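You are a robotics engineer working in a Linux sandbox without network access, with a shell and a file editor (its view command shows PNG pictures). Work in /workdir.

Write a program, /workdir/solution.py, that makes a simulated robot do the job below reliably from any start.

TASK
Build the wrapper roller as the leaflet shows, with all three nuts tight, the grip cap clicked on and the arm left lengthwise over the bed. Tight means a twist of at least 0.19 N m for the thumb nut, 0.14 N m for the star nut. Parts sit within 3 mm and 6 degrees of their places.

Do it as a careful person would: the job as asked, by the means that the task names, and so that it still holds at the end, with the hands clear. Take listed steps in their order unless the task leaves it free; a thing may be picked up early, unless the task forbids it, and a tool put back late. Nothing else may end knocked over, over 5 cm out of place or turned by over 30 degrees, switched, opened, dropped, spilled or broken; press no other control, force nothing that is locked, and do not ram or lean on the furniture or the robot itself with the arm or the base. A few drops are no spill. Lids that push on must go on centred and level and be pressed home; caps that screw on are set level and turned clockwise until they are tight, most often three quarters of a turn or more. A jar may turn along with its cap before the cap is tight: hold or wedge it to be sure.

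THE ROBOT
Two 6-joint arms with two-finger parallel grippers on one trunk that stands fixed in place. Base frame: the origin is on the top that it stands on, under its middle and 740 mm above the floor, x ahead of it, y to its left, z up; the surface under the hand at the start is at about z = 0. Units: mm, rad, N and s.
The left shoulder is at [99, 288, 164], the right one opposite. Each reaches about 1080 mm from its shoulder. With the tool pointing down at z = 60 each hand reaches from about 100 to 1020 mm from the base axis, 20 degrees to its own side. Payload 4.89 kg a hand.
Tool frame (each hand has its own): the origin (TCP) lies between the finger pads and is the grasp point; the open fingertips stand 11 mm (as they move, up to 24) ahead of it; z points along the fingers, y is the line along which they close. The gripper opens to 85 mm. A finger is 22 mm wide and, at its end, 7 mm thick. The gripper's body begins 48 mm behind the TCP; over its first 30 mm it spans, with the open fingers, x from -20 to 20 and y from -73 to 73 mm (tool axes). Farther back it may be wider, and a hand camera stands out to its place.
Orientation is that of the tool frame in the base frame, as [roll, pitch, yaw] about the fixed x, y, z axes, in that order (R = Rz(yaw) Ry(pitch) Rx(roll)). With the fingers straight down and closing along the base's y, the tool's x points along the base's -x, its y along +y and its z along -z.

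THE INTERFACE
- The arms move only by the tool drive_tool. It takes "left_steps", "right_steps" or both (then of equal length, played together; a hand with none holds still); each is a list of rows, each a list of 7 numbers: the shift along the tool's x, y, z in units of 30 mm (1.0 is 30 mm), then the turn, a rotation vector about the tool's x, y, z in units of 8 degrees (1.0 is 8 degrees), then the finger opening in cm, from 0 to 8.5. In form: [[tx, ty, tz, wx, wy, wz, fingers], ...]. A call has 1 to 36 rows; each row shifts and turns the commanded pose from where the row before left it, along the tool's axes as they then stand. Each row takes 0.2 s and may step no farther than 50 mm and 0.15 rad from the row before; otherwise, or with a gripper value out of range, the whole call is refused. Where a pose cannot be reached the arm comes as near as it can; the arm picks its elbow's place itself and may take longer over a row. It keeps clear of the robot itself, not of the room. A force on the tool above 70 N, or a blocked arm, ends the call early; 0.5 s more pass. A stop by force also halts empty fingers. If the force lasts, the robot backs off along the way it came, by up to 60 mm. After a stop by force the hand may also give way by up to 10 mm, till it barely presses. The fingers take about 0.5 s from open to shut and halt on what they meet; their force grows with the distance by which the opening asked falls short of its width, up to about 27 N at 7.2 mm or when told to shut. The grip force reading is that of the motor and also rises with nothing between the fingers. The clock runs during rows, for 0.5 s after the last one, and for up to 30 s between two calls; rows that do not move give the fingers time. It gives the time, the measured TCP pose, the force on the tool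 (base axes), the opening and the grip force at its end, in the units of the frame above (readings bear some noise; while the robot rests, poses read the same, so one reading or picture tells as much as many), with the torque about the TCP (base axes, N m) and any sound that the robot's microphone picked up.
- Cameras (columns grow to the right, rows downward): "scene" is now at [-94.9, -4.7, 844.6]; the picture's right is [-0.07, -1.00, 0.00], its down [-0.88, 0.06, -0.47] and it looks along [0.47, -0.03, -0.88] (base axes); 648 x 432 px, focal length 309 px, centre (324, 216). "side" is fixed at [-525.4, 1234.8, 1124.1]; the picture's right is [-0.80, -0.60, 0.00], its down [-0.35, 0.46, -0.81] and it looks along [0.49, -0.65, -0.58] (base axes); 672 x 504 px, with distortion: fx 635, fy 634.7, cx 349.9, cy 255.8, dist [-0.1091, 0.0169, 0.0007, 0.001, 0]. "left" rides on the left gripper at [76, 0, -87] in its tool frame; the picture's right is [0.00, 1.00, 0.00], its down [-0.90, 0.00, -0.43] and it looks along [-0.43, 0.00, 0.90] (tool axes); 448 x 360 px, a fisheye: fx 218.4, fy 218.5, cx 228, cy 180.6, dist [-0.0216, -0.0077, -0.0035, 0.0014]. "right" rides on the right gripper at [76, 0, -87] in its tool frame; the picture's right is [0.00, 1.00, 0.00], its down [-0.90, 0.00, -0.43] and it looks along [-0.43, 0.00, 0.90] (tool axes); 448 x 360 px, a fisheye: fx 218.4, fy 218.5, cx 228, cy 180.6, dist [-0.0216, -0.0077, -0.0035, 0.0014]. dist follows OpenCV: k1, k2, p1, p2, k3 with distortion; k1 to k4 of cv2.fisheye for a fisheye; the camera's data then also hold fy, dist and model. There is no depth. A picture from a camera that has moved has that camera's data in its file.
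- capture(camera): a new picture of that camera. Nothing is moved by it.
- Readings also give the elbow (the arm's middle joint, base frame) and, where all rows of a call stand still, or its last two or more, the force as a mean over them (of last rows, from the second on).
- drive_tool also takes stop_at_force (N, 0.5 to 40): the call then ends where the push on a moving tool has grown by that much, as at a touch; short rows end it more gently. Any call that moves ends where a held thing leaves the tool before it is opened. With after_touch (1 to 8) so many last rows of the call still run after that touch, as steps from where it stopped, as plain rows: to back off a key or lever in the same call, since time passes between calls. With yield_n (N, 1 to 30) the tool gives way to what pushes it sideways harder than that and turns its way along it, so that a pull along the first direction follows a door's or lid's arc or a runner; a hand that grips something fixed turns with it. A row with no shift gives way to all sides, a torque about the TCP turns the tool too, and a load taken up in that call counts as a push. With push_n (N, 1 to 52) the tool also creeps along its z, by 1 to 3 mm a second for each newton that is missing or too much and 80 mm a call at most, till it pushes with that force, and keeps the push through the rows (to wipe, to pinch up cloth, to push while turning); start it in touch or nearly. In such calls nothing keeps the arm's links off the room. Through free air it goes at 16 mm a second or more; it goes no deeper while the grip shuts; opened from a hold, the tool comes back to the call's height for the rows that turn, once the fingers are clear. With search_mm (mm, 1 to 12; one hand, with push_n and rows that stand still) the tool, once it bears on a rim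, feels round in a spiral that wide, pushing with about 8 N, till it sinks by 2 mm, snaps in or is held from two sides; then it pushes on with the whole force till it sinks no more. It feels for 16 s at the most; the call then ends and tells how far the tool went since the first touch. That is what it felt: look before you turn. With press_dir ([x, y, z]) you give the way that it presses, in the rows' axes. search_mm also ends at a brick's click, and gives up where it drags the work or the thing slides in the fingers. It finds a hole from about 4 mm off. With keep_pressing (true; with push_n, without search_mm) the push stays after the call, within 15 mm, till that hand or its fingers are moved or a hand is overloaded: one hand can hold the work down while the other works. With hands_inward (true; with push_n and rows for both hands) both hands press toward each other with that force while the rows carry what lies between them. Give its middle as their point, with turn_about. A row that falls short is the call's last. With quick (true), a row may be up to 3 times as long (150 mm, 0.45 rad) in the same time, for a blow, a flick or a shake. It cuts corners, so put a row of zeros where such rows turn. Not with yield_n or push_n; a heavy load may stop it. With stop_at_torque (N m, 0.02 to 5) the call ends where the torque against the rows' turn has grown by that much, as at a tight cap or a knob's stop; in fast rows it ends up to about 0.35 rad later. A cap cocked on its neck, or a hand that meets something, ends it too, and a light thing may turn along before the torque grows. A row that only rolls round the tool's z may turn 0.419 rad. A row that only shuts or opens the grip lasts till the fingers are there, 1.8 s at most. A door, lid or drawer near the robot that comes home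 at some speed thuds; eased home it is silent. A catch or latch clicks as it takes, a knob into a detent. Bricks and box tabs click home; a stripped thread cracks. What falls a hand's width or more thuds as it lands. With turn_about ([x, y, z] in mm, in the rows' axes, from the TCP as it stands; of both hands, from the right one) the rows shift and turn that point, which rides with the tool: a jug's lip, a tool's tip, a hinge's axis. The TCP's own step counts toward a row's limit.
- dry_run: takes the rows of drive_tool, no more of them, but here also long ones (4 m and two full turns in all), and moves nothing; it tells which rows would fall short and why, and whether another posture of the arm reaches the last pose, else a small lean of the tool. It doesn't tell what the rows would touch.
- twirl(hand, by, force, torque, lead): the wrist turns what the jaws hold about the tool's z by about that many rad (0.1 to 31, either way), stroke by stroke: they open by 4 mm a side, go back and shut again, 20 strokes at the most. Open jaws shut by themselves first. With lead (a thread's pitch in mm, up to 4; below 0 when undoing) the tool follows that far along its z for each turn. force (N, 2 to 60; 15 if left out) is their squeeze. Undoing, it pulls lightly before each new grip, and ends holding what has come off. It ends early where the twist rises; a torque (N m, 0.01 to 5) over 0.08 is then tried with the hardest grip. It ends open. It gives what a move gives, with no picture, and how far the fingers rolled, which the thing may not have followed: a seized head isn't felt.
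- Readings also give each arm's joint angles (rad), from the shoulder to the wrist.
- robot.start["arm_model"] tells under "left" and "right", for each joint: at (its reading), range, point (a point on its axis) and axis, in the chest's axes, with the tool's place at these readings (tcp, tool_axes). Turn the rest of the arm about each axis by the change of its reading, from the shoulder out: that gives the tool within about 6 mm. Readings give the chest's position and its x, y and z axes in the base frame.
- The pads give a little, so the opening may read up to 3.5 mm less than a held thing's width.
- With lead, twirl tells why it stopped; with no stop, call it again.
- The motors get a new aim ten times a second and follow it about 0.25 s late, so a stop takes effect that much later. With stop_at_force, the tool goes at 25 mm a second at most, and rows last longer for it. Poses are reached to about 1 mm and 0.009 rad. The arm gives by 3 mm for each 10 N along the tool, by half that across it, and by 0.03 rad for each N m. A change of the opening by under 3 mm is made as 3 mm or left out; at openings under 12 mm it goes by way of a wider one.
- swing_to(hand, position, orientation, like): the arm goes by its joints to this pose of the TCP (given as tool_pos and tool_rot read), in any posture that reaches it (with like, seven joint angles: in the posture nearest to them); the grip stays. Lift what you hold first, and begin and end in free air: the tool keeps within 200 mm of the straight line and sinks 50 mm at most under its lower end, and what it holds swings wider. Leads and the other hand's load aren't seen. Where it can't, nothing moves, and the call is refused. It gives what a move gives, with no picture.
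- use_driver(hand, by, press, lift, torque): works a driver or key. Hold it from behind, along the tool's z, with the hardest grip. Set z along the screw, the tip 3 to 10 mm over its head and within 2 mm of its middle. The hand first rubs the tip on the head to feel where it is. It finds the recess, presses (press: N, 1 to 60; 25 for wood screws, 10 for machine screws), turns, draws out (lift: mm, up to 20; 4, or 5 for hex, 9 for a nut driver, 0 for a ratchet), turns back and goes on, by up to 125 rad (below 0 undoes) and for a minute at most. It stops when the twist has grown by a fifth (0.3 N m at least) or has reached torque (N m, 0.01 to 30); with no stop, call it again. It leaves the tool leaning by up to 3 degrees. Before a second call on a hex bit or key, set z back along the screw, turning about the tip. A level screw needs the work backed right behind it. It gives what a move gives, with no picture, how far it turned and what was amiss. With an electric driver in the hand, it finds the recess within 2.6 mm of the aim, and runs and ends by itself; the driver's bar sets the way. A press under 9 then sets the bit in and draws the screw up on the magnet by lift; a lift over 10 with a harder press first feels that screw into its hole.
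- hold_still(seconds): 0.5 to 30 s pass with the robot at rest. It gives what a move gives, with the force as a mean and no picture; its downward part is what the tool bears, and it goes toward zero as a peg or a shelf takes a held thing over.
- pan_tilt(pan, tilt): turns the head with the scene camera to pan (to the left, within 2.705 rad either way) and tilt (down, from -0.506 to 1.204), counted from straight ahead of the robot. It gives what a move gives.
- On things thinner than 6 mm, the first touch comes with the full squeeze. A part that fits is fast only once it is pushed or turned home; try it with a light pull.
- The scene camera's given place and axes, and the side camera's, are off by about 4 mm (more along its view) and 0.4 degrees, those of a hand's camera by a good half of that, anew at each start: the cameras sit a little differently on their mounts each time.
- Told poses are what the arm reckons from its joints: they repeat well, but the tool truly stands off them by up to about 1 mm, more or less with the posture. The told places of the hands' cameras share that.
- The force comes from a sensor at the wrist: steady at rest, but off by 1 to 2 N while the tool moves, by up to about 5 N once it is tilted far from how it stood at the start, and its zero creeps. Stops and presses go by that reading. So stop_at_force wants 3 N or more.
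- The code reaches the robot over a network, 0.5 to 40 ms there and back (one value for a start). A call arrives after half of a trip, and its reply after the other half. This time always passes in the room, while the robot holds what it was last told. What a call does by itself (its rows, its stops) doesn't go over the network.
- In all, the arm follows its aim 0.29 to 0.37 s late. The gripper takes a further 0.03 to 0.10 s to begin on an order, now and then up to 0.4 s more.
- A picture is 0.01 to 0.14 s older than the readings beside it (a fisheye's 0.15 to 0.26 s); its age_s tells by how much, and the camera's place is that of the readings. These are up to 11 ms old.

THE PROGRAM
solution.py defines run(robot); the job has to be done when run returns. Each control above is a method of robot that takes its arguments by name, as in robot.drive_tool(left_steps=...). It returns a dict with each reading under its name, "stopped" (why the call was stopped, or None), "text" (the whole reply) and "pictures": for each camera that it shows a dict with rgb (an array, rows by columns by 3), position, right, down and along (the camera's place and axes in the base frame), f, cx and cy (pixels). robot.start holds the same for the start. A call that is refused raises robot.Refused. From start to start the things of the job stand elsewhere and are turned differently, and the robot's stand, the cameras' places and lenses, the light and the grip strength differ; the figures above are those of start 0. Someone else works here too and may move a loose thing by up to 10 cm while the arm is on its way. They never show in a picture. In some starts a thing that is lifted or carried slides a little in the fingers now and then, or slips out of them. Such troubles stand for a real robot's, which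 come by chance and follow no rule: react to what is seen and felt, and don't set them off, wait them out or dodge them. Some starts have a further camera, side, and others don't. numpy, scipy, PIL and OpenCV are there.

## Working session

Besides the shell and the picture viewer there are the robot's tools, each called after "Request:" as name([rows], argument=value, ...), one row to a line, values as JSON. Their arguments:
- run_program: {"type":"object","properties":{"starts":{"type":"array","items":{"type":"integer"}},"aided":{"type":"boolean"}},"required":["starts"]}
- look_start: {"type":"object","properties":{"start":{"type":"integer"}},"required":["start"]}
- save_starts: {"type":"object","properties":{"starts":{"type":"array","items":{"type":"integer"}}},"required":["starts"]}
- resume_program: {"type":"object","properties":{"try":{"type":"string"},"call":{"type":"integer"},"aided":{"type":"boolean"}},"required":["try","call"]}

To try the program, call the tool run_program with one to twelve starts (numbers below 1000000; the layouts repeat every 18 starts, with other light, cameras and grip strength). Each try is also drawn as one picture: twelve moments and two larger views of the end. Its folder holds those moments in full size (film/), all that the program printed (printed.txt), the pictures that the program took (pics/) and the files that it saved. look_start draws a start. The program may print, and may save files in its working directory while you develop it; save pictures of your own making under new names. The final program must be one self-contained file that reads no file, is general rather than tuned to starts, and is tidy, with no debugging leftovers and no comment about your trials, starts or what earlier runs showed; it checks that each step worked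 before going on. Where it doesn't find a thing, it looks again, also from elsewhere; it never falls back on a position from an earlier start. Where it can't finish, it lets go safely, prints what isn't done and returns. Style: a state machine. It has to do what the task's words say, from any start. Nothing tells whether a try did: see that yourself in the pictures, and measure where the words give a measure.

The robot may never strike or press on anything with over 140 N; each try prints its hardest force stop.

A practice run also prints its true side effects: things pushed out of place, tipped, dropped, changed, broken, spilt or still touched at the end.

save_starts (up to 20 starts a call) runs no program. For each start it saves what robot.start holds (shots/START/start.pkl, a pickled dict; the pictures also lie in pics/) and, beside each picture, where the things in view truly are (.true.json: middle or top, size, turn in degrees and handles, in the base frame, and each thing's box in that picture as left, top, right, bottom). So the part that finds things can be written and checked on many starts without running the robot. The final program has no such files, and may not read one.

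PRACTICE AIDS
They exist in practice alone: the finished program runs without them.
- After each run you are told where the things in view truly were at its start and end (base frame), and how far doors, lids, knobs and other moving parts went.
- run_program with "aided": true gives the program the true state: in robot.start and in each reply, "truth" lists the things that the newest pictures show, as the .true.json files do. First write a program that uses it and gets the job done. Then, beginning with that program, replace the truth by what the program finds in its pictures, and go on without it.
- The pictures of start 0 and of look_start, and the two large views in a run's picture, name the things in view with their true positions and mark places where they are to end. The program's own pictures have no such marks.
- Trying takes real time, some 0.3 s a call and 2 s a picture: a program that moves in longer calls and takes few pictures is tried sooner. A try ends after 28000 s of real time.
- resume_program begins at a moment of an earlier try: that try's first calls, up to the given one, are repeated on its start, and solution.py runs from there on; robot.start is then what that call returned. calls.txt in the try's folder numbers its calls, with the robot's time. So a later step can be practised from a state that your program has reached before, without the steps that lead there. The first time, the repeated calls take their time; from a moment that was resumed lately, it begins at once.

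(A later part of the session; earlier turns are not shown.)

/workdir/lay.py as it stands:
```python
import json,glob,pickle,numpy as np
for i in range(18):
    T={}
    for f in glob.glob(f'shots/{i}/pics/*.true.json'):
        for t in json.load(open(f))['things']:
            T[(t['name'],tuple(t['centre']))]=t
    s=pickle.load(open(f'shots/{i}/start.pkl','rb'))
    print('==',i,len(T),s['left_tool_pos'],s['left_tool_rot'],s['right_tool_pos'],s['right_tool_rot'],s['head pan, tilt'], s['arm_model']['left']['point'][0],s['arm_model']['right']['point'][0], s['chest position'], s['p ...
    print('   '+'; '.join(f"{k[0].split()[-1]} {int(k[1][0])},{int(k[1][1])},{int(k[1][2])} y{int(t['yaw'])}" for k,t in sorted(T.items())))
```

```bash
cd /workdir && cat dev/base.py dev/e5.py && python3 lay.py | head -60 && cat shots/0/pics/*scene*.true.json | head -c 3000
```

```text
import math, time, pickle
import numpy as np, cv2
from scipy.spatial.transform import Rotation as Rot

def rpy(r): return Rot.from_euler('xyz', r).as_matrix()
def Rz(a): return Rot.from_rotvec([0,0,a]).as_matrix()
def Ry(a): return Rot.from_rotvec([0,a,0]).as_matrix()
def Rx(a): return Rot.from_rotvec([a,0,0]).as_matrix()
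DOWN=np.diag([-1.,1.,-1.])
def down(yaw=0., pitch=0.):
    return Rz(yaw)@Ry(-pitch)@DOWN
class Cam:
    def __init__(s,p):
        s.rgb=p.get('rgb'); s.pos=np.array(p['position'],float)
        s.R=np.array([p['right'],p['down'],p['along']],float)
        s.f=p['f']; s.fy=p.get('fy',p['f']); s.cx=p['cx']; s.cy=p['cy']
        s.model=p.get('model'); s.dist=np.array(p.get('dist',[0]*5),float)
    def project(s,P):
        q=(np.asarray(P,float)-s.pos)@s.R.T
        if s.model=='fisheye':
            r=np.hypot(q[...,0],q[...,1])+1e-9; t=np.arctan2(r,q[...,2]); k=s.dist; t2=t*t
            d=t*(1+t2*(k[0]+t2*(k[1]+t2*(k[2]+t2*k[3]))))/r
            x,y=q[...,0]*d,q[...,1]*d
        else:
            x,y=q[...,0]/q[...,2],q[...,1]/q[...,2]
            if s.model=='radial':
                k=s.dist; r2=x*x+y*y; g=1+k[0]*r2+k[1]*r2*r2
                x,y=x*g+2*k[2]*x*y+k[3]*(r2+2*x*x), y*g+k[2]*(r2+2*y*y)+2*k[3]*x*y
        return np.stack([s.cx+s.f*x,s.cy+s.fy*y],-1)
    def ray(s,uv):
        uv=np.asarray(uv,float); x=(uv[...,0]-s.cx)/s.f; y=(uv[...,1]-s.cy)/s.fy
        if s.model=='fisheye':
            d=np.hypot(x,y)+1e-12; t=d.copy(); k=s.dist
            for _ in range(8):
                t2=t*t; t=d/(1+t2*(k[0]+t2*(k[1]+t2*(k[2]+t2*k[3]))))
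            q=np.stack([np.sin(t)*x/d,np.sin(t)*y/d,np.cos(t)],-1)
        else:
            if s.model=='radial':
                k=s.dist; x0,y0=x,y
                for _ in range(10):
                    r2=x*x+y*y; g=1+k[0]*r2+k[1]*r2*r2
                    x,y=(x0-2*k[2]*x*y-k[3]*(r2+2*x*x))/g,(y0-k[2]*(r2+2*y*y)-2*k[3]*x*y)/g
            q=np.stack([x,y,np.ones_like(x)],-1); q=q/np.linalg.norm(q,axis=-1,keepdims=True)
        return q@s.R
    def on_z(s,uv,z):
        d=s.ray(uv); return s.pos+d*((z-s.pos[2])/d[...,2])[...,None]
def tri(pairs):
    A=np.zeros((3,3)); b=np.zeros(3)
    for c,uv in pairs:
        d=c.ray(np.array(uv,float)); M=np.eye(3)-np.outer(d,d); A+=M; b+=M@c.pos
    return np.linalg.solve(A,b)
CAMP=np.array([76.,0,-87])
CAMR=np.array([[0,1,0],[-0.9026,0,-0.4305],[-0.4305,0,0.9026]])
class Dev:
    def __init__(s,robot):
        s.r=robot; s.last=robot.start; s.cmd={}; s.open={'left':8.5,'right':8.5}; s.log=[]
    def pose(s,h):
        return np.array(s.last[h+'_tool_pos'],float), rpy(s.last[h+'_tool_rot'])
    def rows(s,h,p,R,g=None,step=45.,ang=0.14):
        p0,R0=s.pose(h)
        if g is not None: s.open[h]=g
        rv=Rot.from_matrix(R0.T@R).as_rotvec()
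        n=max(1,int(math.ceil(max(np.linalg.norm(p-p0)/step,np.linalg.norm(rv)/ang))))
        rows=[]; Rc=R0; dR=Rot.from_rotvec(rv/n).as_matrix()
        for i in range(n):
            rows.append(list(Rc.T@(p-p0)/n/30)+list(rv/n/math.radians(8))+[s.open[h]]); Rc=Rc@dR
        return [[float(x) for x in r] for r in rows]
    def go(s,h,p,R,g=None,step=45.,ang=0.14,**kw):
        rows=s.rows(h,np.array(p,float),R,g,step,ang)
        for i in range(0,len(rows),36):
            s.last=s.r.drive_tool(**{h+'_steps':rows[i:i+36]},**kw)
            if s.last['stopped']: print('stopped',s.last['stopped']); break
        return s.last
    def shot(s,c,tag=''):
        r=s.r.capture(camera=c); p=r['pictures'][c]
        s.log.append(dict(tag=tag,cam=c,pic=p,read={k:v for k,v in s.last.items() if k not in('pictures','truth')},truth=r.get('truth')))
        return Cam(p)
    def save(s,n='log.pkl'): pickle.dump(s.log,open(n,'wb'))
def run(robot):
    d=Dev(robot)
    cmd={h:d.pose(h) for h in('left','right')}
    def both(T):
        n=max(int(math.ceil(max(np.linalg.norm(T[h][0]-cmd[h][0])/45,np.linalg.norm(Rot.from_matrix(cmd[h][1].T@T[h][1]).as_rotvec())/.14))) for h in T)
        k={}
        for h,(p,R) in T.items():
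            p0,R0=cmd[h]; rv=Rot.from_matrix(R0.T@R).as_rotvec(); Rc=R0; rows=[]
            for i in range(n):
                rows.append([float(x) for x in list(Rc.T@(p-p0)/n/30)+list(rv/n/math.radians(8))+[8.5]]); Rc=Rc@Rot.from_rotvec(rv/n).as_matrix()
            k[h+'_steps']=rows+[[0,0,0,0,0,0,8.5]]*2
        d.last=robot.drive_tool(**k)
        for h in T:
            err=np.linalg.norm(d.pose(h)[0]-T[h][0])
            cmd[h]=T[h] if err<2 else d.pose(h)
            if err>2: print('short',h,T[h][0].round(),d.pose(h)[0],d.last['stopped'])
    R=down(0,math.radians(-15))
    both({h:(np.r_[cmd[h][0][:2],340],cmd[h][1]) for h in cmd})
    for x,k in ((450,0),(450,1),(450,2),(220,2),(220,1),(260,0)):
        both({'left':(np.array([x,540-230*k,400.])-R@CAMP,R),'right':(np.array([x,-120-230*k,400.])-R@CAMP,R)})
        for h in cmd: d.shot(h,f'{h}{x}_{k}')
    d.save()
== 0 16 [640.8, 451.6, 284.7] [3.142, 0.0, -3.141] [551.7, -100.3, 255.5] [3.142, 0.0, 3.141] [-0.072, 1.077] [60.0, 420.0, 0.0] [60.0, -420.0, 0.0] [0.0, -0.0, 164.1] [-94.9  -4.7 844.6] 308.6 218.4
   block 261,300,13 y-173; block 549,383,13 y-52; cover 256,466,5 y-112; cover 317,399,5 y28; collar 325,274,4 y-171; collar 417,461,4 y170; collar 490,347,4 y-50; wiper 289,-455,13 y-11; cap 235,394,8 y74; bed 408,29,30 y-86; nut 183,-291,9 y-158; drum 471,-303,27 y15; arm 216,24,61 y-92; nut 251,-265,8 y74; nut 378,-307,8 y61; grip 426,394,38 y149
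== 1 16 [513.3, 227.5, 305.9] [-3.141, 0.0, -3.14] [487.8, -277.1, 247.1] [3.142, 0.0, 3.142] [-0.175, 1.114] [60.0, 420.0, 0.0] [60.0, -420.0, 0.0] [-0.1, -0.1, 164.0] [-98.2 -10.9 842.2] 318.9 218.4
   block 82,19,13 y110; block 364,170,13 y127; cover 263,237,5 y-119; cover 481,149,5 y19; collar 243,164,4 y-163; collar 416,218,4 y-31; collar 417,150,4 y119; wiper 120,-95,13 y105; cap 143,198,8 y159; bed 365,-122,30 y-86; nut 314,-603,9 y84; drum 493,-490,27 y12; arm 213,-161,61 y-90; nut 253,-512,8 y-113; nut 286,-419,8 y130; grip 322,348,38 y-172
== 2 16 [636.2, 476.9, 307.2] [3.141, 0.0, 3.141] [546.3, -128.4, 331.3] [-3.142, 0.0, -3.142] [0.056, 1.042] [60.0, 420.0, 0.0] [60.0, -420.0, 0.0] [-0.2, -0.1, 163.9] [-92.4   3.7 846.8] 261.6 218.4
   block 252,336,13 y168; block 467,282,13 y82; cover 445,489,5 y84; cover 512,361,5 y-171; collar 135,288,4 y-68; collar 386,288,4 y-95; collar 644,293,4 y-80; wiper 225,-419,13 y148; cap 195,407,8 y144; bed 419,27,30 y87; nut 375,-416,9 y167; drum 546,-288,27 y-32; arm 257,104,61 y-94; nut 345,-306,8 y-73; nut 426,-280,8 y-4; grip 399,364,38 y95
== 3 16 [522.2, 206.2, 299.3] [-3.14, 0.0, -3.14] [537.4, -161.1, 251.6] [3.142, 0.0, -3.141] [-0.199, 1.119] [60.0, 420.0, 0.0] [60.0, -420.0, 0.0] [0.0, 0.1, 164.1] [-98.9 -12.3 841.8] 265.6 218.4
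   block 358,198,13 y-156; block 396,272,13 y62; cover 129,210,5 y114; cover 317,245,5 y-72; collar 189,295,4 y80; collar 464,196,4 y-76; collar 523,245,4 y6; wiper 304,-468,13 y114; cap 241,397,8 y179; bed 402,-65,30 y-93; nut 371,-440,9 y89; drum 489,-396,27 y-17; arm 254,-30,61 y-91; nut 321,-357,8 y107; nut 327,-298,8 y20; grip 500,305,38 y39
== 4 16 [405.9, 441.3, 269.7] [-3.14, 0.0, -3.138] [385.2, 49.6, 295.2] [-3.14, 0.0, -3.141] [0.211, 1.107] [60.0, 420.0, 0.0] [60.0, -420.0, 0.0] [0.1, 0.1, 163.8] [-98.2  13.2 842.5] 323.3 218.4
   block 404,488,13 y24; block 422,313,13 y-28; cover 274,552,5 y160; cover 569,450,5 y154; collar 199,303,4 y168; collar 333,571,4 y-61; collar 342,482,4 y109; wiper 117,-234,13 y104; cap 269,388,8 y5; bed 365,76,30 y-92; nut 313,-394,9 y-111; drum 461,-244,27 y11; arm 169,100,61 y-96; nut 306,-152,8 y-121; nut 366,-219,8 y83; grip 318,318,38 y115
== 5 16 [662.8, 383.3, 282.6] [3.142, 0.0, 3.142] [583.5, -263.0, 293.6] [3.141, 0.001, -3.141] [-0.03, 1.089] [60.0, 420.0, 0.0] [60.0, -420.0, 0.0] [0.1, 0.1, 163.9] [-95.5  -1.9 843.8] 284.5 218.4
   block 187,165,13 y90; block 193,-72,13 y-159; cover 164,107,5 y120; cover 341,247,5 y-107; collar 435,257,4 y-63; collar 595,244,4 y72; collar 599,315,4 y24; wiper 205,-328,13 y92; cap 331,372,8 y-90; bed 411,-18,30 y-87; nut 374,-424,9 y-36; drum 474,-423,27 y15; arm 263,-61,61 y-90; nut 334,-302,8 y-62; nut 408,-280,8 y57; grip 403,430,38 y-148
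== 6 16 [634.7, 367.7, 319.0] [-3.141, 0.0, 3.141] [555.8, -75.4, 345.4] [3.141, 0.0, 3.142] [-0.07, 1.18] [60.0, 420.0, 0.0] [60.0, -420.0, 0.0] [-0.1, -0.1, 164.0] [-102.2   -4.1  838.2] 303.6 218.4
   block 135,-18,13 y-105; block 389,238,13 y-76; cover 418,301,5 y-143; cover 583,391,5 y-19; collar 243,256,4 y-148; collar 315,404,4 y23; collar 527,319,4 y50; wiper 43,-133,13 y-37; cap 219,195,8 y70; bed 365,-10,30 y-90; nut 312,-438,9 y-33; drum 419,-356,27 y-3; arm 211,2,61 y-88; nut 300,-270,8 y1; nut 351,-313,8 y-146; grip 256,350,38 y66
== 7 16 [648.4, 328.2, 261.1] [-3.142, 0.0, -3.141] [658.5, -266.5, 269.4] [-3.141, 0.0, 3.142] [-0.195, 1.03] [60.0, 420.0, 0.0] [60.0, -420.0, 0.0] [0.0, 0.1, 164.0] [-92.9 -13.3 847.6] 282.1 218.4
   block 184,129,13 y46; block 491,371,13 y171; cover 474,170,5 y65; cover 548,253,5 y-37; collar 341,302,4 y-173; collar 345,418,4 y-34; collar 445,360,4 y-105; wiper 210,-419,13 y-96; cap 250,187,8 y92; bed 415,-60,30 y-90; nut 364,-531,9 y-112; drum 495,-392,27 y7; arm 221,-71,61 y-75; nut 281,-311,8 y149; nut 358,-288,8 y113; grip 417,250,38 y-171
== 8 16 [511.4, 230.8, 291.0] [-3.141, 0.0, 3.142] [531.1, -180.8, 304.6] [3.142, 0.0, 3.14] [-0.002, 1.059] [60.0, 420.0, 0.0] [60.0, -420.0, 0.0] [0.1, -0.1, 164.1] [-9.360e+01 -1.000e-01  8.457e+02] 307.5 218.4
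   block 236,225,13 y-113; block 502,292,13 y-22; cover 290,268,5 y147; cover 293,175,5 y99; collar 186,233,4 y85; collar 434,419,4 y139; collar 462,234,4 y104; wiper 306,-294,13 y169; cap 466,340,8 y-21; bed 410,-49,30 y-89; nut 365,-481,9 y-119; drum 493,-409,27 y9; arm 213,-58,61 y-82; nut 328,-357,8 y-26; nut 413,-332,8 y-65; grip 566,227,38 y-6
== 9 16 [519.7, 328.1, 331.1] [3.142, 0.0, 3.141] [555.4, -81.0, 341.7] [3.142, 0.0, -3.142] [-0.019, 1.091] [60.0, 420.0, 0.0] [60.0, -420.0, 0.0] [-0.1, 0.2, 164.1] [-95.7  -1.2 843.6] 287.3 218.4
   block 161,53,13 y154; block 450,256,13 y68; cover 240,315,5 y-145; cover 393,444,5 y-151; collar 214,126,4 y24; collar 217,244,4 y8; collar 534,346,4 y-23; wiper 262,-372,13 y-7; cap 324,409,8 y-107; bed 422,-13,30 y-87; nut 208,-444,9 y-143; drum 501,-409,27 y-1; arm 263,-75,61 y-92; nut 409,-321,8 y139; nut 482,-275,8 y-86; grip 399,237,38 y-146
== 10 16 [488.6, 352.2, 308.5] [-3.141, 0.0, -3.14] [559.6, -44.6, 341.1] [3.142, 0.0, -3.141] [0.075, 1.063] [60.0, 420.0, 0.0] [60.0, -420.0, 0.0] [0.0, -0.2, 163.8] [-94.    4.9 845.4] 269.6 218.4
   block 305,498,13 y166; block 424,359,13 y-70; cover 225,289,5 y-127; cover 552,473,5 y-89; collar 206,381,4 y-138; collar 401,308,4 y-104; collar 549,375,4 y-73; wiper 231,-384,13 y4; cap 355,449,8 y-23; bed 414,46,30 y-84; nut 323,-264,9 y179; drum 479,-329,27 y-1; arm 252,84,61 y-85; nut 372,-206,8 y-3; nut 406,-264,8 y18; grip 359,363,38 y-157
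== 11 16 [470.3, -64.8, 254.2] [3.141, 0.0, 3.142] [338.9, -902.5, 251.0] [3.141, 0.001, 3.141] [-0.452, 1.073] [60.0, 420.0, 0.0] [60.0, -420.0, 0.0] [0.1, 0.0, 163.8] [-101.1  -28.6  844.7] 277.2 218.4
   block 483,-8,13 y-79; block 506,74,13 y26; cover 274,31,5 y-8; cover 282,147,5 y-73; collar 229,-79,4 y136; collar 332,91,4 y-144; collar 646,25,4 y133; wiper 257,-647,13 y74; cap 119,137,8 y-79; bed 424,-254,30 y-89; nut 428,-652,9 y-15; drum 540,-601,27 y-24; arm 224,-295,61 y-75; nut 257,-496,8 y-81; nut 314,-506,8 y114; grip 363,202,38 y176
== 12 16 [537.8, 160.8, 303.6] [3.141, 0.0, 3.141] [454.8, -328.8, 313.0] [-3.141, 0.001, 3.141] [-0.065, 1.14] [60.0, 420.0, 0.0] [60.0, -420.0, 0.0] [-0.0, -0.0, 164.0] [-99.3  -3.9 840.5] 309.8 218.4
   block 293,238,13 y58; block 385,338,13 y8; cover 468,341,5 y-175; cover 497,203,5 y-94; collar 63,-60,4 y72; collar 379,390,4 y-128; collar 507,151,4 y-41; wiper 98,-254,13 y17; cap 59,86,8 y-136; bed 366,-92,30 y-94; nut 314,-446,9 y-10; drum 389,-477,27 y12; arm 224,-94,61 y-89; nut 292,-336,8 y-52; nut 377,-329,8 y-96; grip 201,377,38 y-65
== 13 16 [518.3, 215.6, 273.6] [-3.141, 0.0, 3.141] [568.3, -241.7, 328.0] [-3.141, 0.002, 3.142] [-0.162, 1.035] [60.0, 420.0, 0.0] [60.0, -420.0, 0.0] [0.1, -0.1, 164.0] [-92.7 -11.  847.4] 265.6 218.4
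   block 399,376,13 y-84; block 626,230,13 y20; cover 479,214,5 y12; cover 508,429,5 y141; collar 271,214,4 y-170; collar 335,240,4 y-29; collar 339,301,4 y32; wiper 248,-381,13 y35; cap 370,181,8 y-65; bed 406,-55,30 y-94; nut 381,-415,9 y-75; drum 452,-380,27 y2; arm 250,-95,61 y-93; nut 342,-306,8 y107; nut 358,-354,8 y-100; grip 406,243,38 y-5
== 14 16 [502.6, 249.1, 320.9] [3.141, 0.0, 3.142] [487.7, -276.9, 286.0] [3.14, 0.002, 3.141] [-0.188, 1.176] [60.0, 420.0, 0.0] [60.0, -420.0, 0.0] [0.1, 0.2, 163.9] [-102.9  -10.9  838.4] 283.4 218.4
   block 35,125,13 y-119; block 293,187,13 y-143; cover 247,374,5 y103; cover 358,277,5 y-54; collar 98,213,4 y-130; collar 141,105,4 y-96; collar 331,420,4 y-94; wiper 283,-462,13 y-32; cap 22,262,8 y-123; bed 302,-53,30 y-92; nut 150,-508,9 y90; drum 429,-410,27 y19; arm 133,-94,61 y-83; nut 172,-324,8 y-135; nut 230,-363,8 y-100; grip 474,334,38 y61
== 15 16 [470.3, -65.7, 263.2] [-3.14, 0.0, 3.142] [375.9, -562.2, 288.5] [-3.14, 0.0, -3.141] [-0.487, 1.049] [60.0, 420.0, 0.0] [60.0, -420.0, 0.0] [-0.1, 0.1, 164.1] [-100.7  -31.4  846.4] 277.7 218.4
   block 76,-98,13 y62; block 476,144,13 y63; cover 60,-162,5 y177; cover 261,-18,5 y1; collar 345,117,4 y-80; collar 474,-5,4 y34; collar 563,96,4 y83; wiper 274,-593,13 y-50; cap 246,168,8 y-112; bed 400,-270,30 y-89; nut 323,-691,9 y174; drum 534,-604,27 y-15; arm 221,-274,61 y-79; nut 420,-518,8 y-82; nut 453,-598,8 y-167; grip 399,44,38 y23
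== 16 16 [616.8, 435.3, 270.3] [3.142, 0.0, -3.141] [623.4, -199.5, 245.4] [-3.141, 0.0, -3.14] [-0.058, 1.127] [60.0, 420.0, 0.0] [60.0, -420.0, 0.0] [0.1, -0.1, 164.0] [-98.3  -3.5 841.3] 329.0 218.4
   block 138,81,13 y74; block 422,225,13 y103; cover 237,268,5 y-132; cover 473,410,5 y-67; collar 46,96,4 y157; collar 305,199,4 y-166; collar 522,221,4 y-5; wiper 206,-312,13 y-34; cap 296,388,8 y172; bed 401,-59,30 y-91; nut 268,-422,9 y-120; drum 509,-413,27 y-11; arm 219,-75,61 y-96; nut 326,-302,8 y-138; nut 431,-388,8 y-92; grip 344,272,38 y151
== 17 16 [469.8, 485.3, 291.6] [3.141, 0.001, -3.141] [472.0, 46.7, 286.2] [-3.141, 0.0, -3.142] [0.106, 1.14] [60.0, 420.0, 0.0] [60.0, -420.0, 0.0] [-0.1, 0.0, 164.1] [-99.5   6.5 840.6] 270.4 218.4
   block 338,408,13 y-9; block 510,279,13 y142; cover 341,486,5 y-17; cover 524,332,5 y-109; collar 133,299,4 y-112; collar 172,235,4 y164; collar 500,382,4 y2; wiper 102,-263,13 y26; cap 414,325,8 y27; bed 413,34,30 y-94; nut 490,-454,9 y-92; drum 547,-304,27 y-20; arm 236,33,61 y-86; nut 266,-165,8 y-77; nut 410,-200,8 y-113; grip 235,510,38 y158
{"time_s": 0.0, "things": [{"name": "roller bed", "centre": [408.0, 29.0, 30.0], "size": [380.0, 150.0, 61.0], "yaw": -86.0, "tilt": 0, "foot_top_z": [0.0, 61.0], "box": [241, 176, 366, 232]}, {"name": "swing arm", "centre": [216.0, 24.0, 61.0], "size": [322.0, 70.0, 115.0], "yaw": -92.0, "tilt": 0, "foot_top_z": [4.0, 119.0], "box": [248, 243, 364, 273]}, {"name": "brass collar", "centre": [325.0, 274.0, 4.0], "size": [32.0, 32.0, 8.0], "yaw": -171.0, "tilt": 0, "foot_top_z": [0.0, 8.0], "box": [216, 227, 227, 238]}, {"name": "brass collar", "centre": [490.0, 347.0, 4.0], "size": [32.0, 32.0, 8.0], "yaw": -50.0, "tilt": 0, "foot_top_z": [0.0, 8.0], "box": [198, 183, 209, 192]}, {"name":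 "brass collar", "centre": [417.0, 461.0, 4.0], "size": [32.0, 32.0, 8.0], "yaw": 170.0, "tilt": 0, "foot_top_z": [0.0, 8.0], "box": [158, 205, 169, 215]}, {"name": "bearing block", "centre": [261.0, 300.0, 13.0], "size": [14.0, 22.0, 27.0], "yaw": -173.0, "tilt": 0, "foot_top_z": [0.0, 27.0], "box": [204, 247, 215, 256]}, {"name": "bearing cover", "centre": [317.0, 399.0, 5.0], "size": [16.0, 64.0, 10.0], "yaw": 28.0, "tilt": 0, "foot_top_z": [0.0, 10.0], "box": [167, 230, 191, 245]}, {"name": "bearing block", "centre": [549.0, 383.0, 13.0], "size": [14.0, 22.0, 27.0], "yaw": -52.0, "tilt": 0, "foot_top_z": [0.0, 27.0], "box": [188, 166, 198, 177]}, {"name": "bearing cover", "centre": [256.0, 466.0, 5.0], "size": [16.0, 64.0, 10.0], "yaw": -112.0, "tilt": 0, "foot_top_z": [0.0, 10.0]}, {"name": "dough wiper", "centre": [289.0, -455.0, 13.0], "size": [130.0, 14.0, 26.0], "yaw": -11.0, "tilt": 0, "foot_top_z": [0.0, 26.0], "box": [460, 204, 470, 245]}, {"name": "steel drum", "centre": [471.0, -303.0, 27.0], "size": [39.0, 39.0, 199.0], "yaw": 15.0, "tilt": 90, "foot_top_z": [7.0, 48.0], "box": [375, 163, 433, 189]}, {"name": "wooden grip", "centre": [426.0, 394.0, 38.0], "size": [32.0, 32.0, 75.0], "yaw": 149.0, "tilt": 0, "foot_top_z": [0.0, 75.0], "box": [171, 189, 191, 211]}, {"name": "thumb nut", "centre": [251.0, -265.0, 8.0], "size": [27.0, 27.0, 15.0], "yaw": 74.0, "tilt": 0, "foot_top_z": [0.0, 15.0], "box": [400, 237, 409, 246]}, {"name": "thumb nut", "centre": [378.0, -307.0, 8.0], "size": [27.0, 27.0, 15.0], "yaw": 61.0, "tilt": 0, "foot_top_z": [0.0, 15.0], "box": [406, 199, 415, 208]}, {"name": "star nut", "centre": [183.0, -291.0, 9.0], "size": [32.0, 32.0, 17.0], "yaw": -158.0, "tilt": 0, "foot_top_z": [0.0, 17.0], "box": [413, 257, 425, 270]}, {"name": "grip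 cap", "centre": [235.0, 394.0, 8.0], "size": [24.0, 24.0, 15.0], "yaw": 74.0, "tilt": 0, "foot_top_z": [0.0, 15.0]}]}
```

View /workdir/start0/pics/000_side.png

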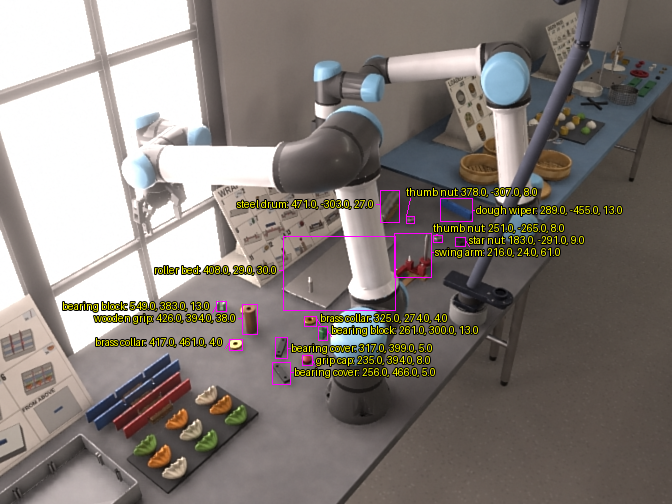

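```bash
cd /workdir && ls v runs runs/002* runs/002*/pics | head -120; python3 -c "
import pickle
s=pickle.load(open('shots/0/start.pkl','rb'))
print({k:(v if k not in ('pictures','text') else '...') for k,v in s.items()})
print(s['pictures']['scene'].keys())
print({k:v for k,v in s['pictures']['scene'].items() if k!='rgb'})
"
```

```text
runs:
002_start0
003_start0
004_start0
005_start0
006_start0
006_start1
006_start11
006_start14
006_start2
006_start4

runs/002_start0:
calls.txt
film
film.png
log.pkl
pics
printed.txt
solution.py

runs/002_start0/pics:
000_left.json
000_left.png
000_right.json
000_right.png
000_scene.json
000_scene.png
000_side.json
000_side.png
006_right.json
006_right.png
009_right.json
009_right.png
012_right.json
012_right.png
016_right.json
016_right.png
019_right.json
019_right.png
023_right.json
023_right.png
026_right.json
026_right.png
029_right.json
029_right.png
033_right.json
033_right.png
036_right.json
036_right.png
040_right.json
040_right.png
043_right.json
043_right.png
046_right.json
046_right.png
050_right.json
050_right.png
053_right.json
053_right.png

v:
a.png
b.png
c.png
leaf0.png
leaf1.png
leaf2.png
leaf3.png
mont0.png
mont1.png
mont2.png
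o_arm_top-110.png
o_arm_top-60.png
o_arm_top110.png
o_arm_top165.png
o_arm_top24.png
o_end_r1.png
o_farA.png
o_farB.png
o_farM.png
o_forkA_in.png
o_forkA_near.png
o_forkB_top.png
o_hub_near.png
o_leftA3.png
o_leftB.png
o_leftB2.png
o_mid_near.png
o_stud_side2.png
o_topfA.png
o_topfB.png
o_tophub.png
o_topp1.png
o_topp2.png
o_toppost.png
sheet.png
{'stopped': None, 'text': '...', 'time_s': 0.0, 'left_tool_pos': [640.8, 451.6, 284.7], 'left_tool_rot': [3.142, 0.0, -3.141], 'left_ft_force': [0.0, 0.0, 0.0], 'left_torque': [0.0, 0.0, 0.0], 'left_gripper_width': 85.2, 'left_gripper_force': 0.0, 'left_joint angles': [-0.288, 0.183, 0.0, 1.529, 1.712, 1.571, -0.288], 'left_elbow': [136.9, 435.0, 582.0], 'right_tool_pos': [551.7, -100.3, 255.5], 'right_tool_rot': [3.142, 0.0, 3.141], 'right_ft_force': [0.0, 0.0, 0.0], 'right_torque': [0.0, 0.0, 0.0], 'right_gripper_width': 85.2, 'right_gripper_force': 0.0, 'right_joint angles': [0.346, 0.208, 0.0, 1.574, 1.782, 1.571, 0.347], 'right_elbow': [140.0, -384.1, 580.1], 'chest position': [0.0, -0.0, 164.1], 'chest axes': [[1.0, -0.0002, 0.0], [0.0002, 1.0, 0.0], [0.0, 0.0, 1.0]], 'head pan, tilt': [-0.072, 1.077], 'pictures': '...', 'arm_model': {'left': {'at': [-0.28728, 0.18396, 0.0, 1.52821, 1.71217, 1.57062, -0.28728], 'range': [[-2.96706, 2.96706], [-1.65806, 1.95477], [0.0, 0.0], [0.03491, 2.86234], [-1.15192, 4.76475], [-2.96706, 2.96706], [-3.05433, 3.05433]], 'point': [[60.0, 420.0, 0.0], [99.1, 287.7, 0.0], [99.1, 287.7, 0.0], [136.5, 435.3, 417.9], [508.7, 545.3, 362.6], [544.7, 423.5, 362.6], [640.6, 451.8, 262.6]], 'axis': [[0.0, 0.0, -1.0], [-0.2834, 0.959, 0.0], [0.0, 0.0, 0.0], [-0.2834, 0.959, 0.0], [0.2834, -0.959, 0.0], [0.959, 0.2834, 0.0001], [-0.0001, 0.0002, 1.0]], 'slides': [False, False, False, False, False, False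, False], 'tcp': [640.6, 451.8, 120.6], 'tool_axes': [[-1.0, 0.0, -0.0001], [0.0, 1.0, -0.0002], [0.0001, -0.0002, -1.0]]}, 'right': {'at': [0.3461, 0.20787, 0.0, 1.57429, 1.7825, 1.57027, 0.34662], 'range': [[-2.96706, 2.96706], [-1.65806, 1.95477], [0.0, 0.0], [0.03491, 2.86234], [-1.15192, 4.76475], [-2.96706, 2.96706], [-3.05433, 3.05433]], 'point': [[60.0, -420.0, 0.0], [13.2, -290.2, 0.0], [13.2, -290.2, 0.0], [140.2, -383.7, 415.9], [500.7, -253.7, 333.6], [457.6, -134.2, 333.6], [551.7, -100.2, 233.7]], 'axis': [[0.0, 0.0, 1.0], [-0.3392, 0.9407, 0.0], [0.0, 0.0, 0.0], [-0.3392, 0.9407, 0.0], [0.3392, -0.9407, 0.0], [-0.9407, -0.3392, -0.0003], [0.0001, 0.0006, -1.0]], 'slides': [False, False, False, False, False, False, False], 'tcp': [551.7, -100.1, 91.6], 'tool_axes': [[-1.0, 0.0005, -0.0001], [0.0005, 1.0, 0.0006], [0.0001, 0.0006, -1.0]]}}}
dict_keys(['position', 'right', 'down', 'along', 'f', 'cx', 'cy', 'age_s', 'rgb'])
{'position': array([-94.9,  -4.7, 844.6]), 'right': array([-0.072 , -0.9974,  0.    ]), 'down': array([-0.8779,  0.0634, -0.4746]), 'along': array([ 0.4734, -0.0342, -0.8802]), 'f': 308.6, 'cx': 324.0, 'cy': 216.0, 'age_s': 0.04}
```

```bash
cd /workdir && python3 -c "
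from PIL import Image
import glob
for f in sorted(glob.glob('v/leaf*.png'))+['v/o_arm_top24.png','v/o_forkA_in.png','v/o_mid_near.png','v/o_end_r1.png']: print(f,Image.open(f).size)
"; cat leaf.py; cat crop.py; cat sheet.py
```

```text
v/leaf0.png (1280, 1280)
v/leaf1.png (1280, 1280)
v/leaf2.png (1280, 1280)
v/leaf3.png (1280, 1280)
v/o_arm_top24.png (1292, 364)
v/o_forkA_in.png (544, 676)
v/o_mid_near.png (1636, 524)
v/o_end_r1.png (368, 528)
import sys; sys.path.insert(0,'dev')
from base import *
L=pickle.load(open('runs/002_start0/log.pkl','rb'))
B=np.array([532.,248.,3.]); T=np.array([682.,248.,265.]); up=(T-B)/np.linalg.norm(T-B)
out={}
for e in L:
    row=int(e['tag'][4]); y=int(e['tag'].split('_')[1]); h=[215,130,50][row]
    c=B+up*h; c[1]=y
    u,v=np.meshgrid(np.linspace(-50,50,640),np.linspace(-50,50,640))
    P=c+u[...,None]*np.array([0,-1,0])-v[...,None]*up
    cam=Cam(e['pic']); uv=cam.project(P).astype(np.float32)
    out[row,y]=cv2.remap(cam.rgb,uv[...,0],uv[...,1],cv2.INTER_LANCZOS4)[:,:,::-1]
ims=[out[r,y] for r in range(3) for y in [198,118,38,-42,-122]]
ims.append(ims[0]*0)
for k in range(4):
    cv2.imwrite(f'v/leaf{k}.png',np.vstack([np.hstack(ims[4*k:4*k+2]),np.hstack(ims[4*k+2:4*k+4])]))
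import sys,pickle; sys.path.insert(0,'dev')
from base import *
def virt(cam,target,size,n=420,up=(0,0,1)):
    # virtual pinhole view centred on target, size mm wide at the target
    t=np.array(target,float); a=t-cam.pos; a/=np.linalg.norm(a)
    r=cam.R[0]-a*(a@cam.R[0]); r/=np.linalg.norm(r); dn=np.cross(a,r)
    u,v=np.meshgrid(np.linspace(-.5,.5,n)*size,np.linspace(-.5,.5,n)*size)
    P=t-u[...,None]*r-v[...,None]*dn
    uv=cam.project(P).astype(np.float32)
    return cv2.remap(cam.rgb,uv[...,0],uv[...,1],cv2.INTER_CUBIC)[:,:,::-1].copy()
def grid(ims,n):
    ims=list(ims)
    while len(ims)%n: ims.append(ims[0]*0)
    return np.vstack([np.hstack(ims[i:i+n]) for i in range(0,len(ims),n)])
def lab(im,t):
    im=np.ascontiguousarray(im); cv2.putText(im,str(t),(4,16),0,0.5,(0,255,255),1); return im
if __name__=='__main__':
    L={e['tag']:e for e in pickle.load(open('runs/003_start0/log.pkl','rb'))}
    T=dict(thumb=([251,-265,8],50),star=([183,-291,8],50),wiper=([289,-455,13],160),drum=([471,-303,27],240),collar=([325,274,4],50),block=([261,300,13],50),cover=([317,399,5],80),cap=([235,394,8],50),grip=([426,394,45],90),stud=([398,184,35],70))
    ims=[lab(virt(Cam(e['pic']),*T[t.split('_')[0]],n=340),t) for t,e in L.items() if t.split('_')[0] in T]
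    cv2.imwrite('v/a.png',grid(ims[:12],4)); cv2.imwrite('v/b.png',grid(ims[12:],4))
import sys,pickle; sys.path.insert(0,'dev')
from base import *
L=pickle.load(open(sys.argv[1],'rb'))
tags=sys.argv[3:]; k=float(sys.argv[2])
ims=[]
for t in tags:
    e=[e for e in L if e['tag']==t][0] if not t.isdigit() else L[int(t)]
    im=cv2.resize(e['pic']['rgb'][:,:,::-1],None,fx=k,fy=k,interpolation=cv2.INTER_CUBIC)
    cv2.putText(im,e['tag'],(5,20),0,0.6,(0,255,255),2); ims.append(im)
n=max(1,int(1400//ims[0].shape[1]))
while len(ims)%n: ims.append(ims[0]*0)
cv2.imwrite('v/sheet.png',np.vstack([np.hstack(ims[i:i+n]) for i in range(0,len(ims),n)]))
```

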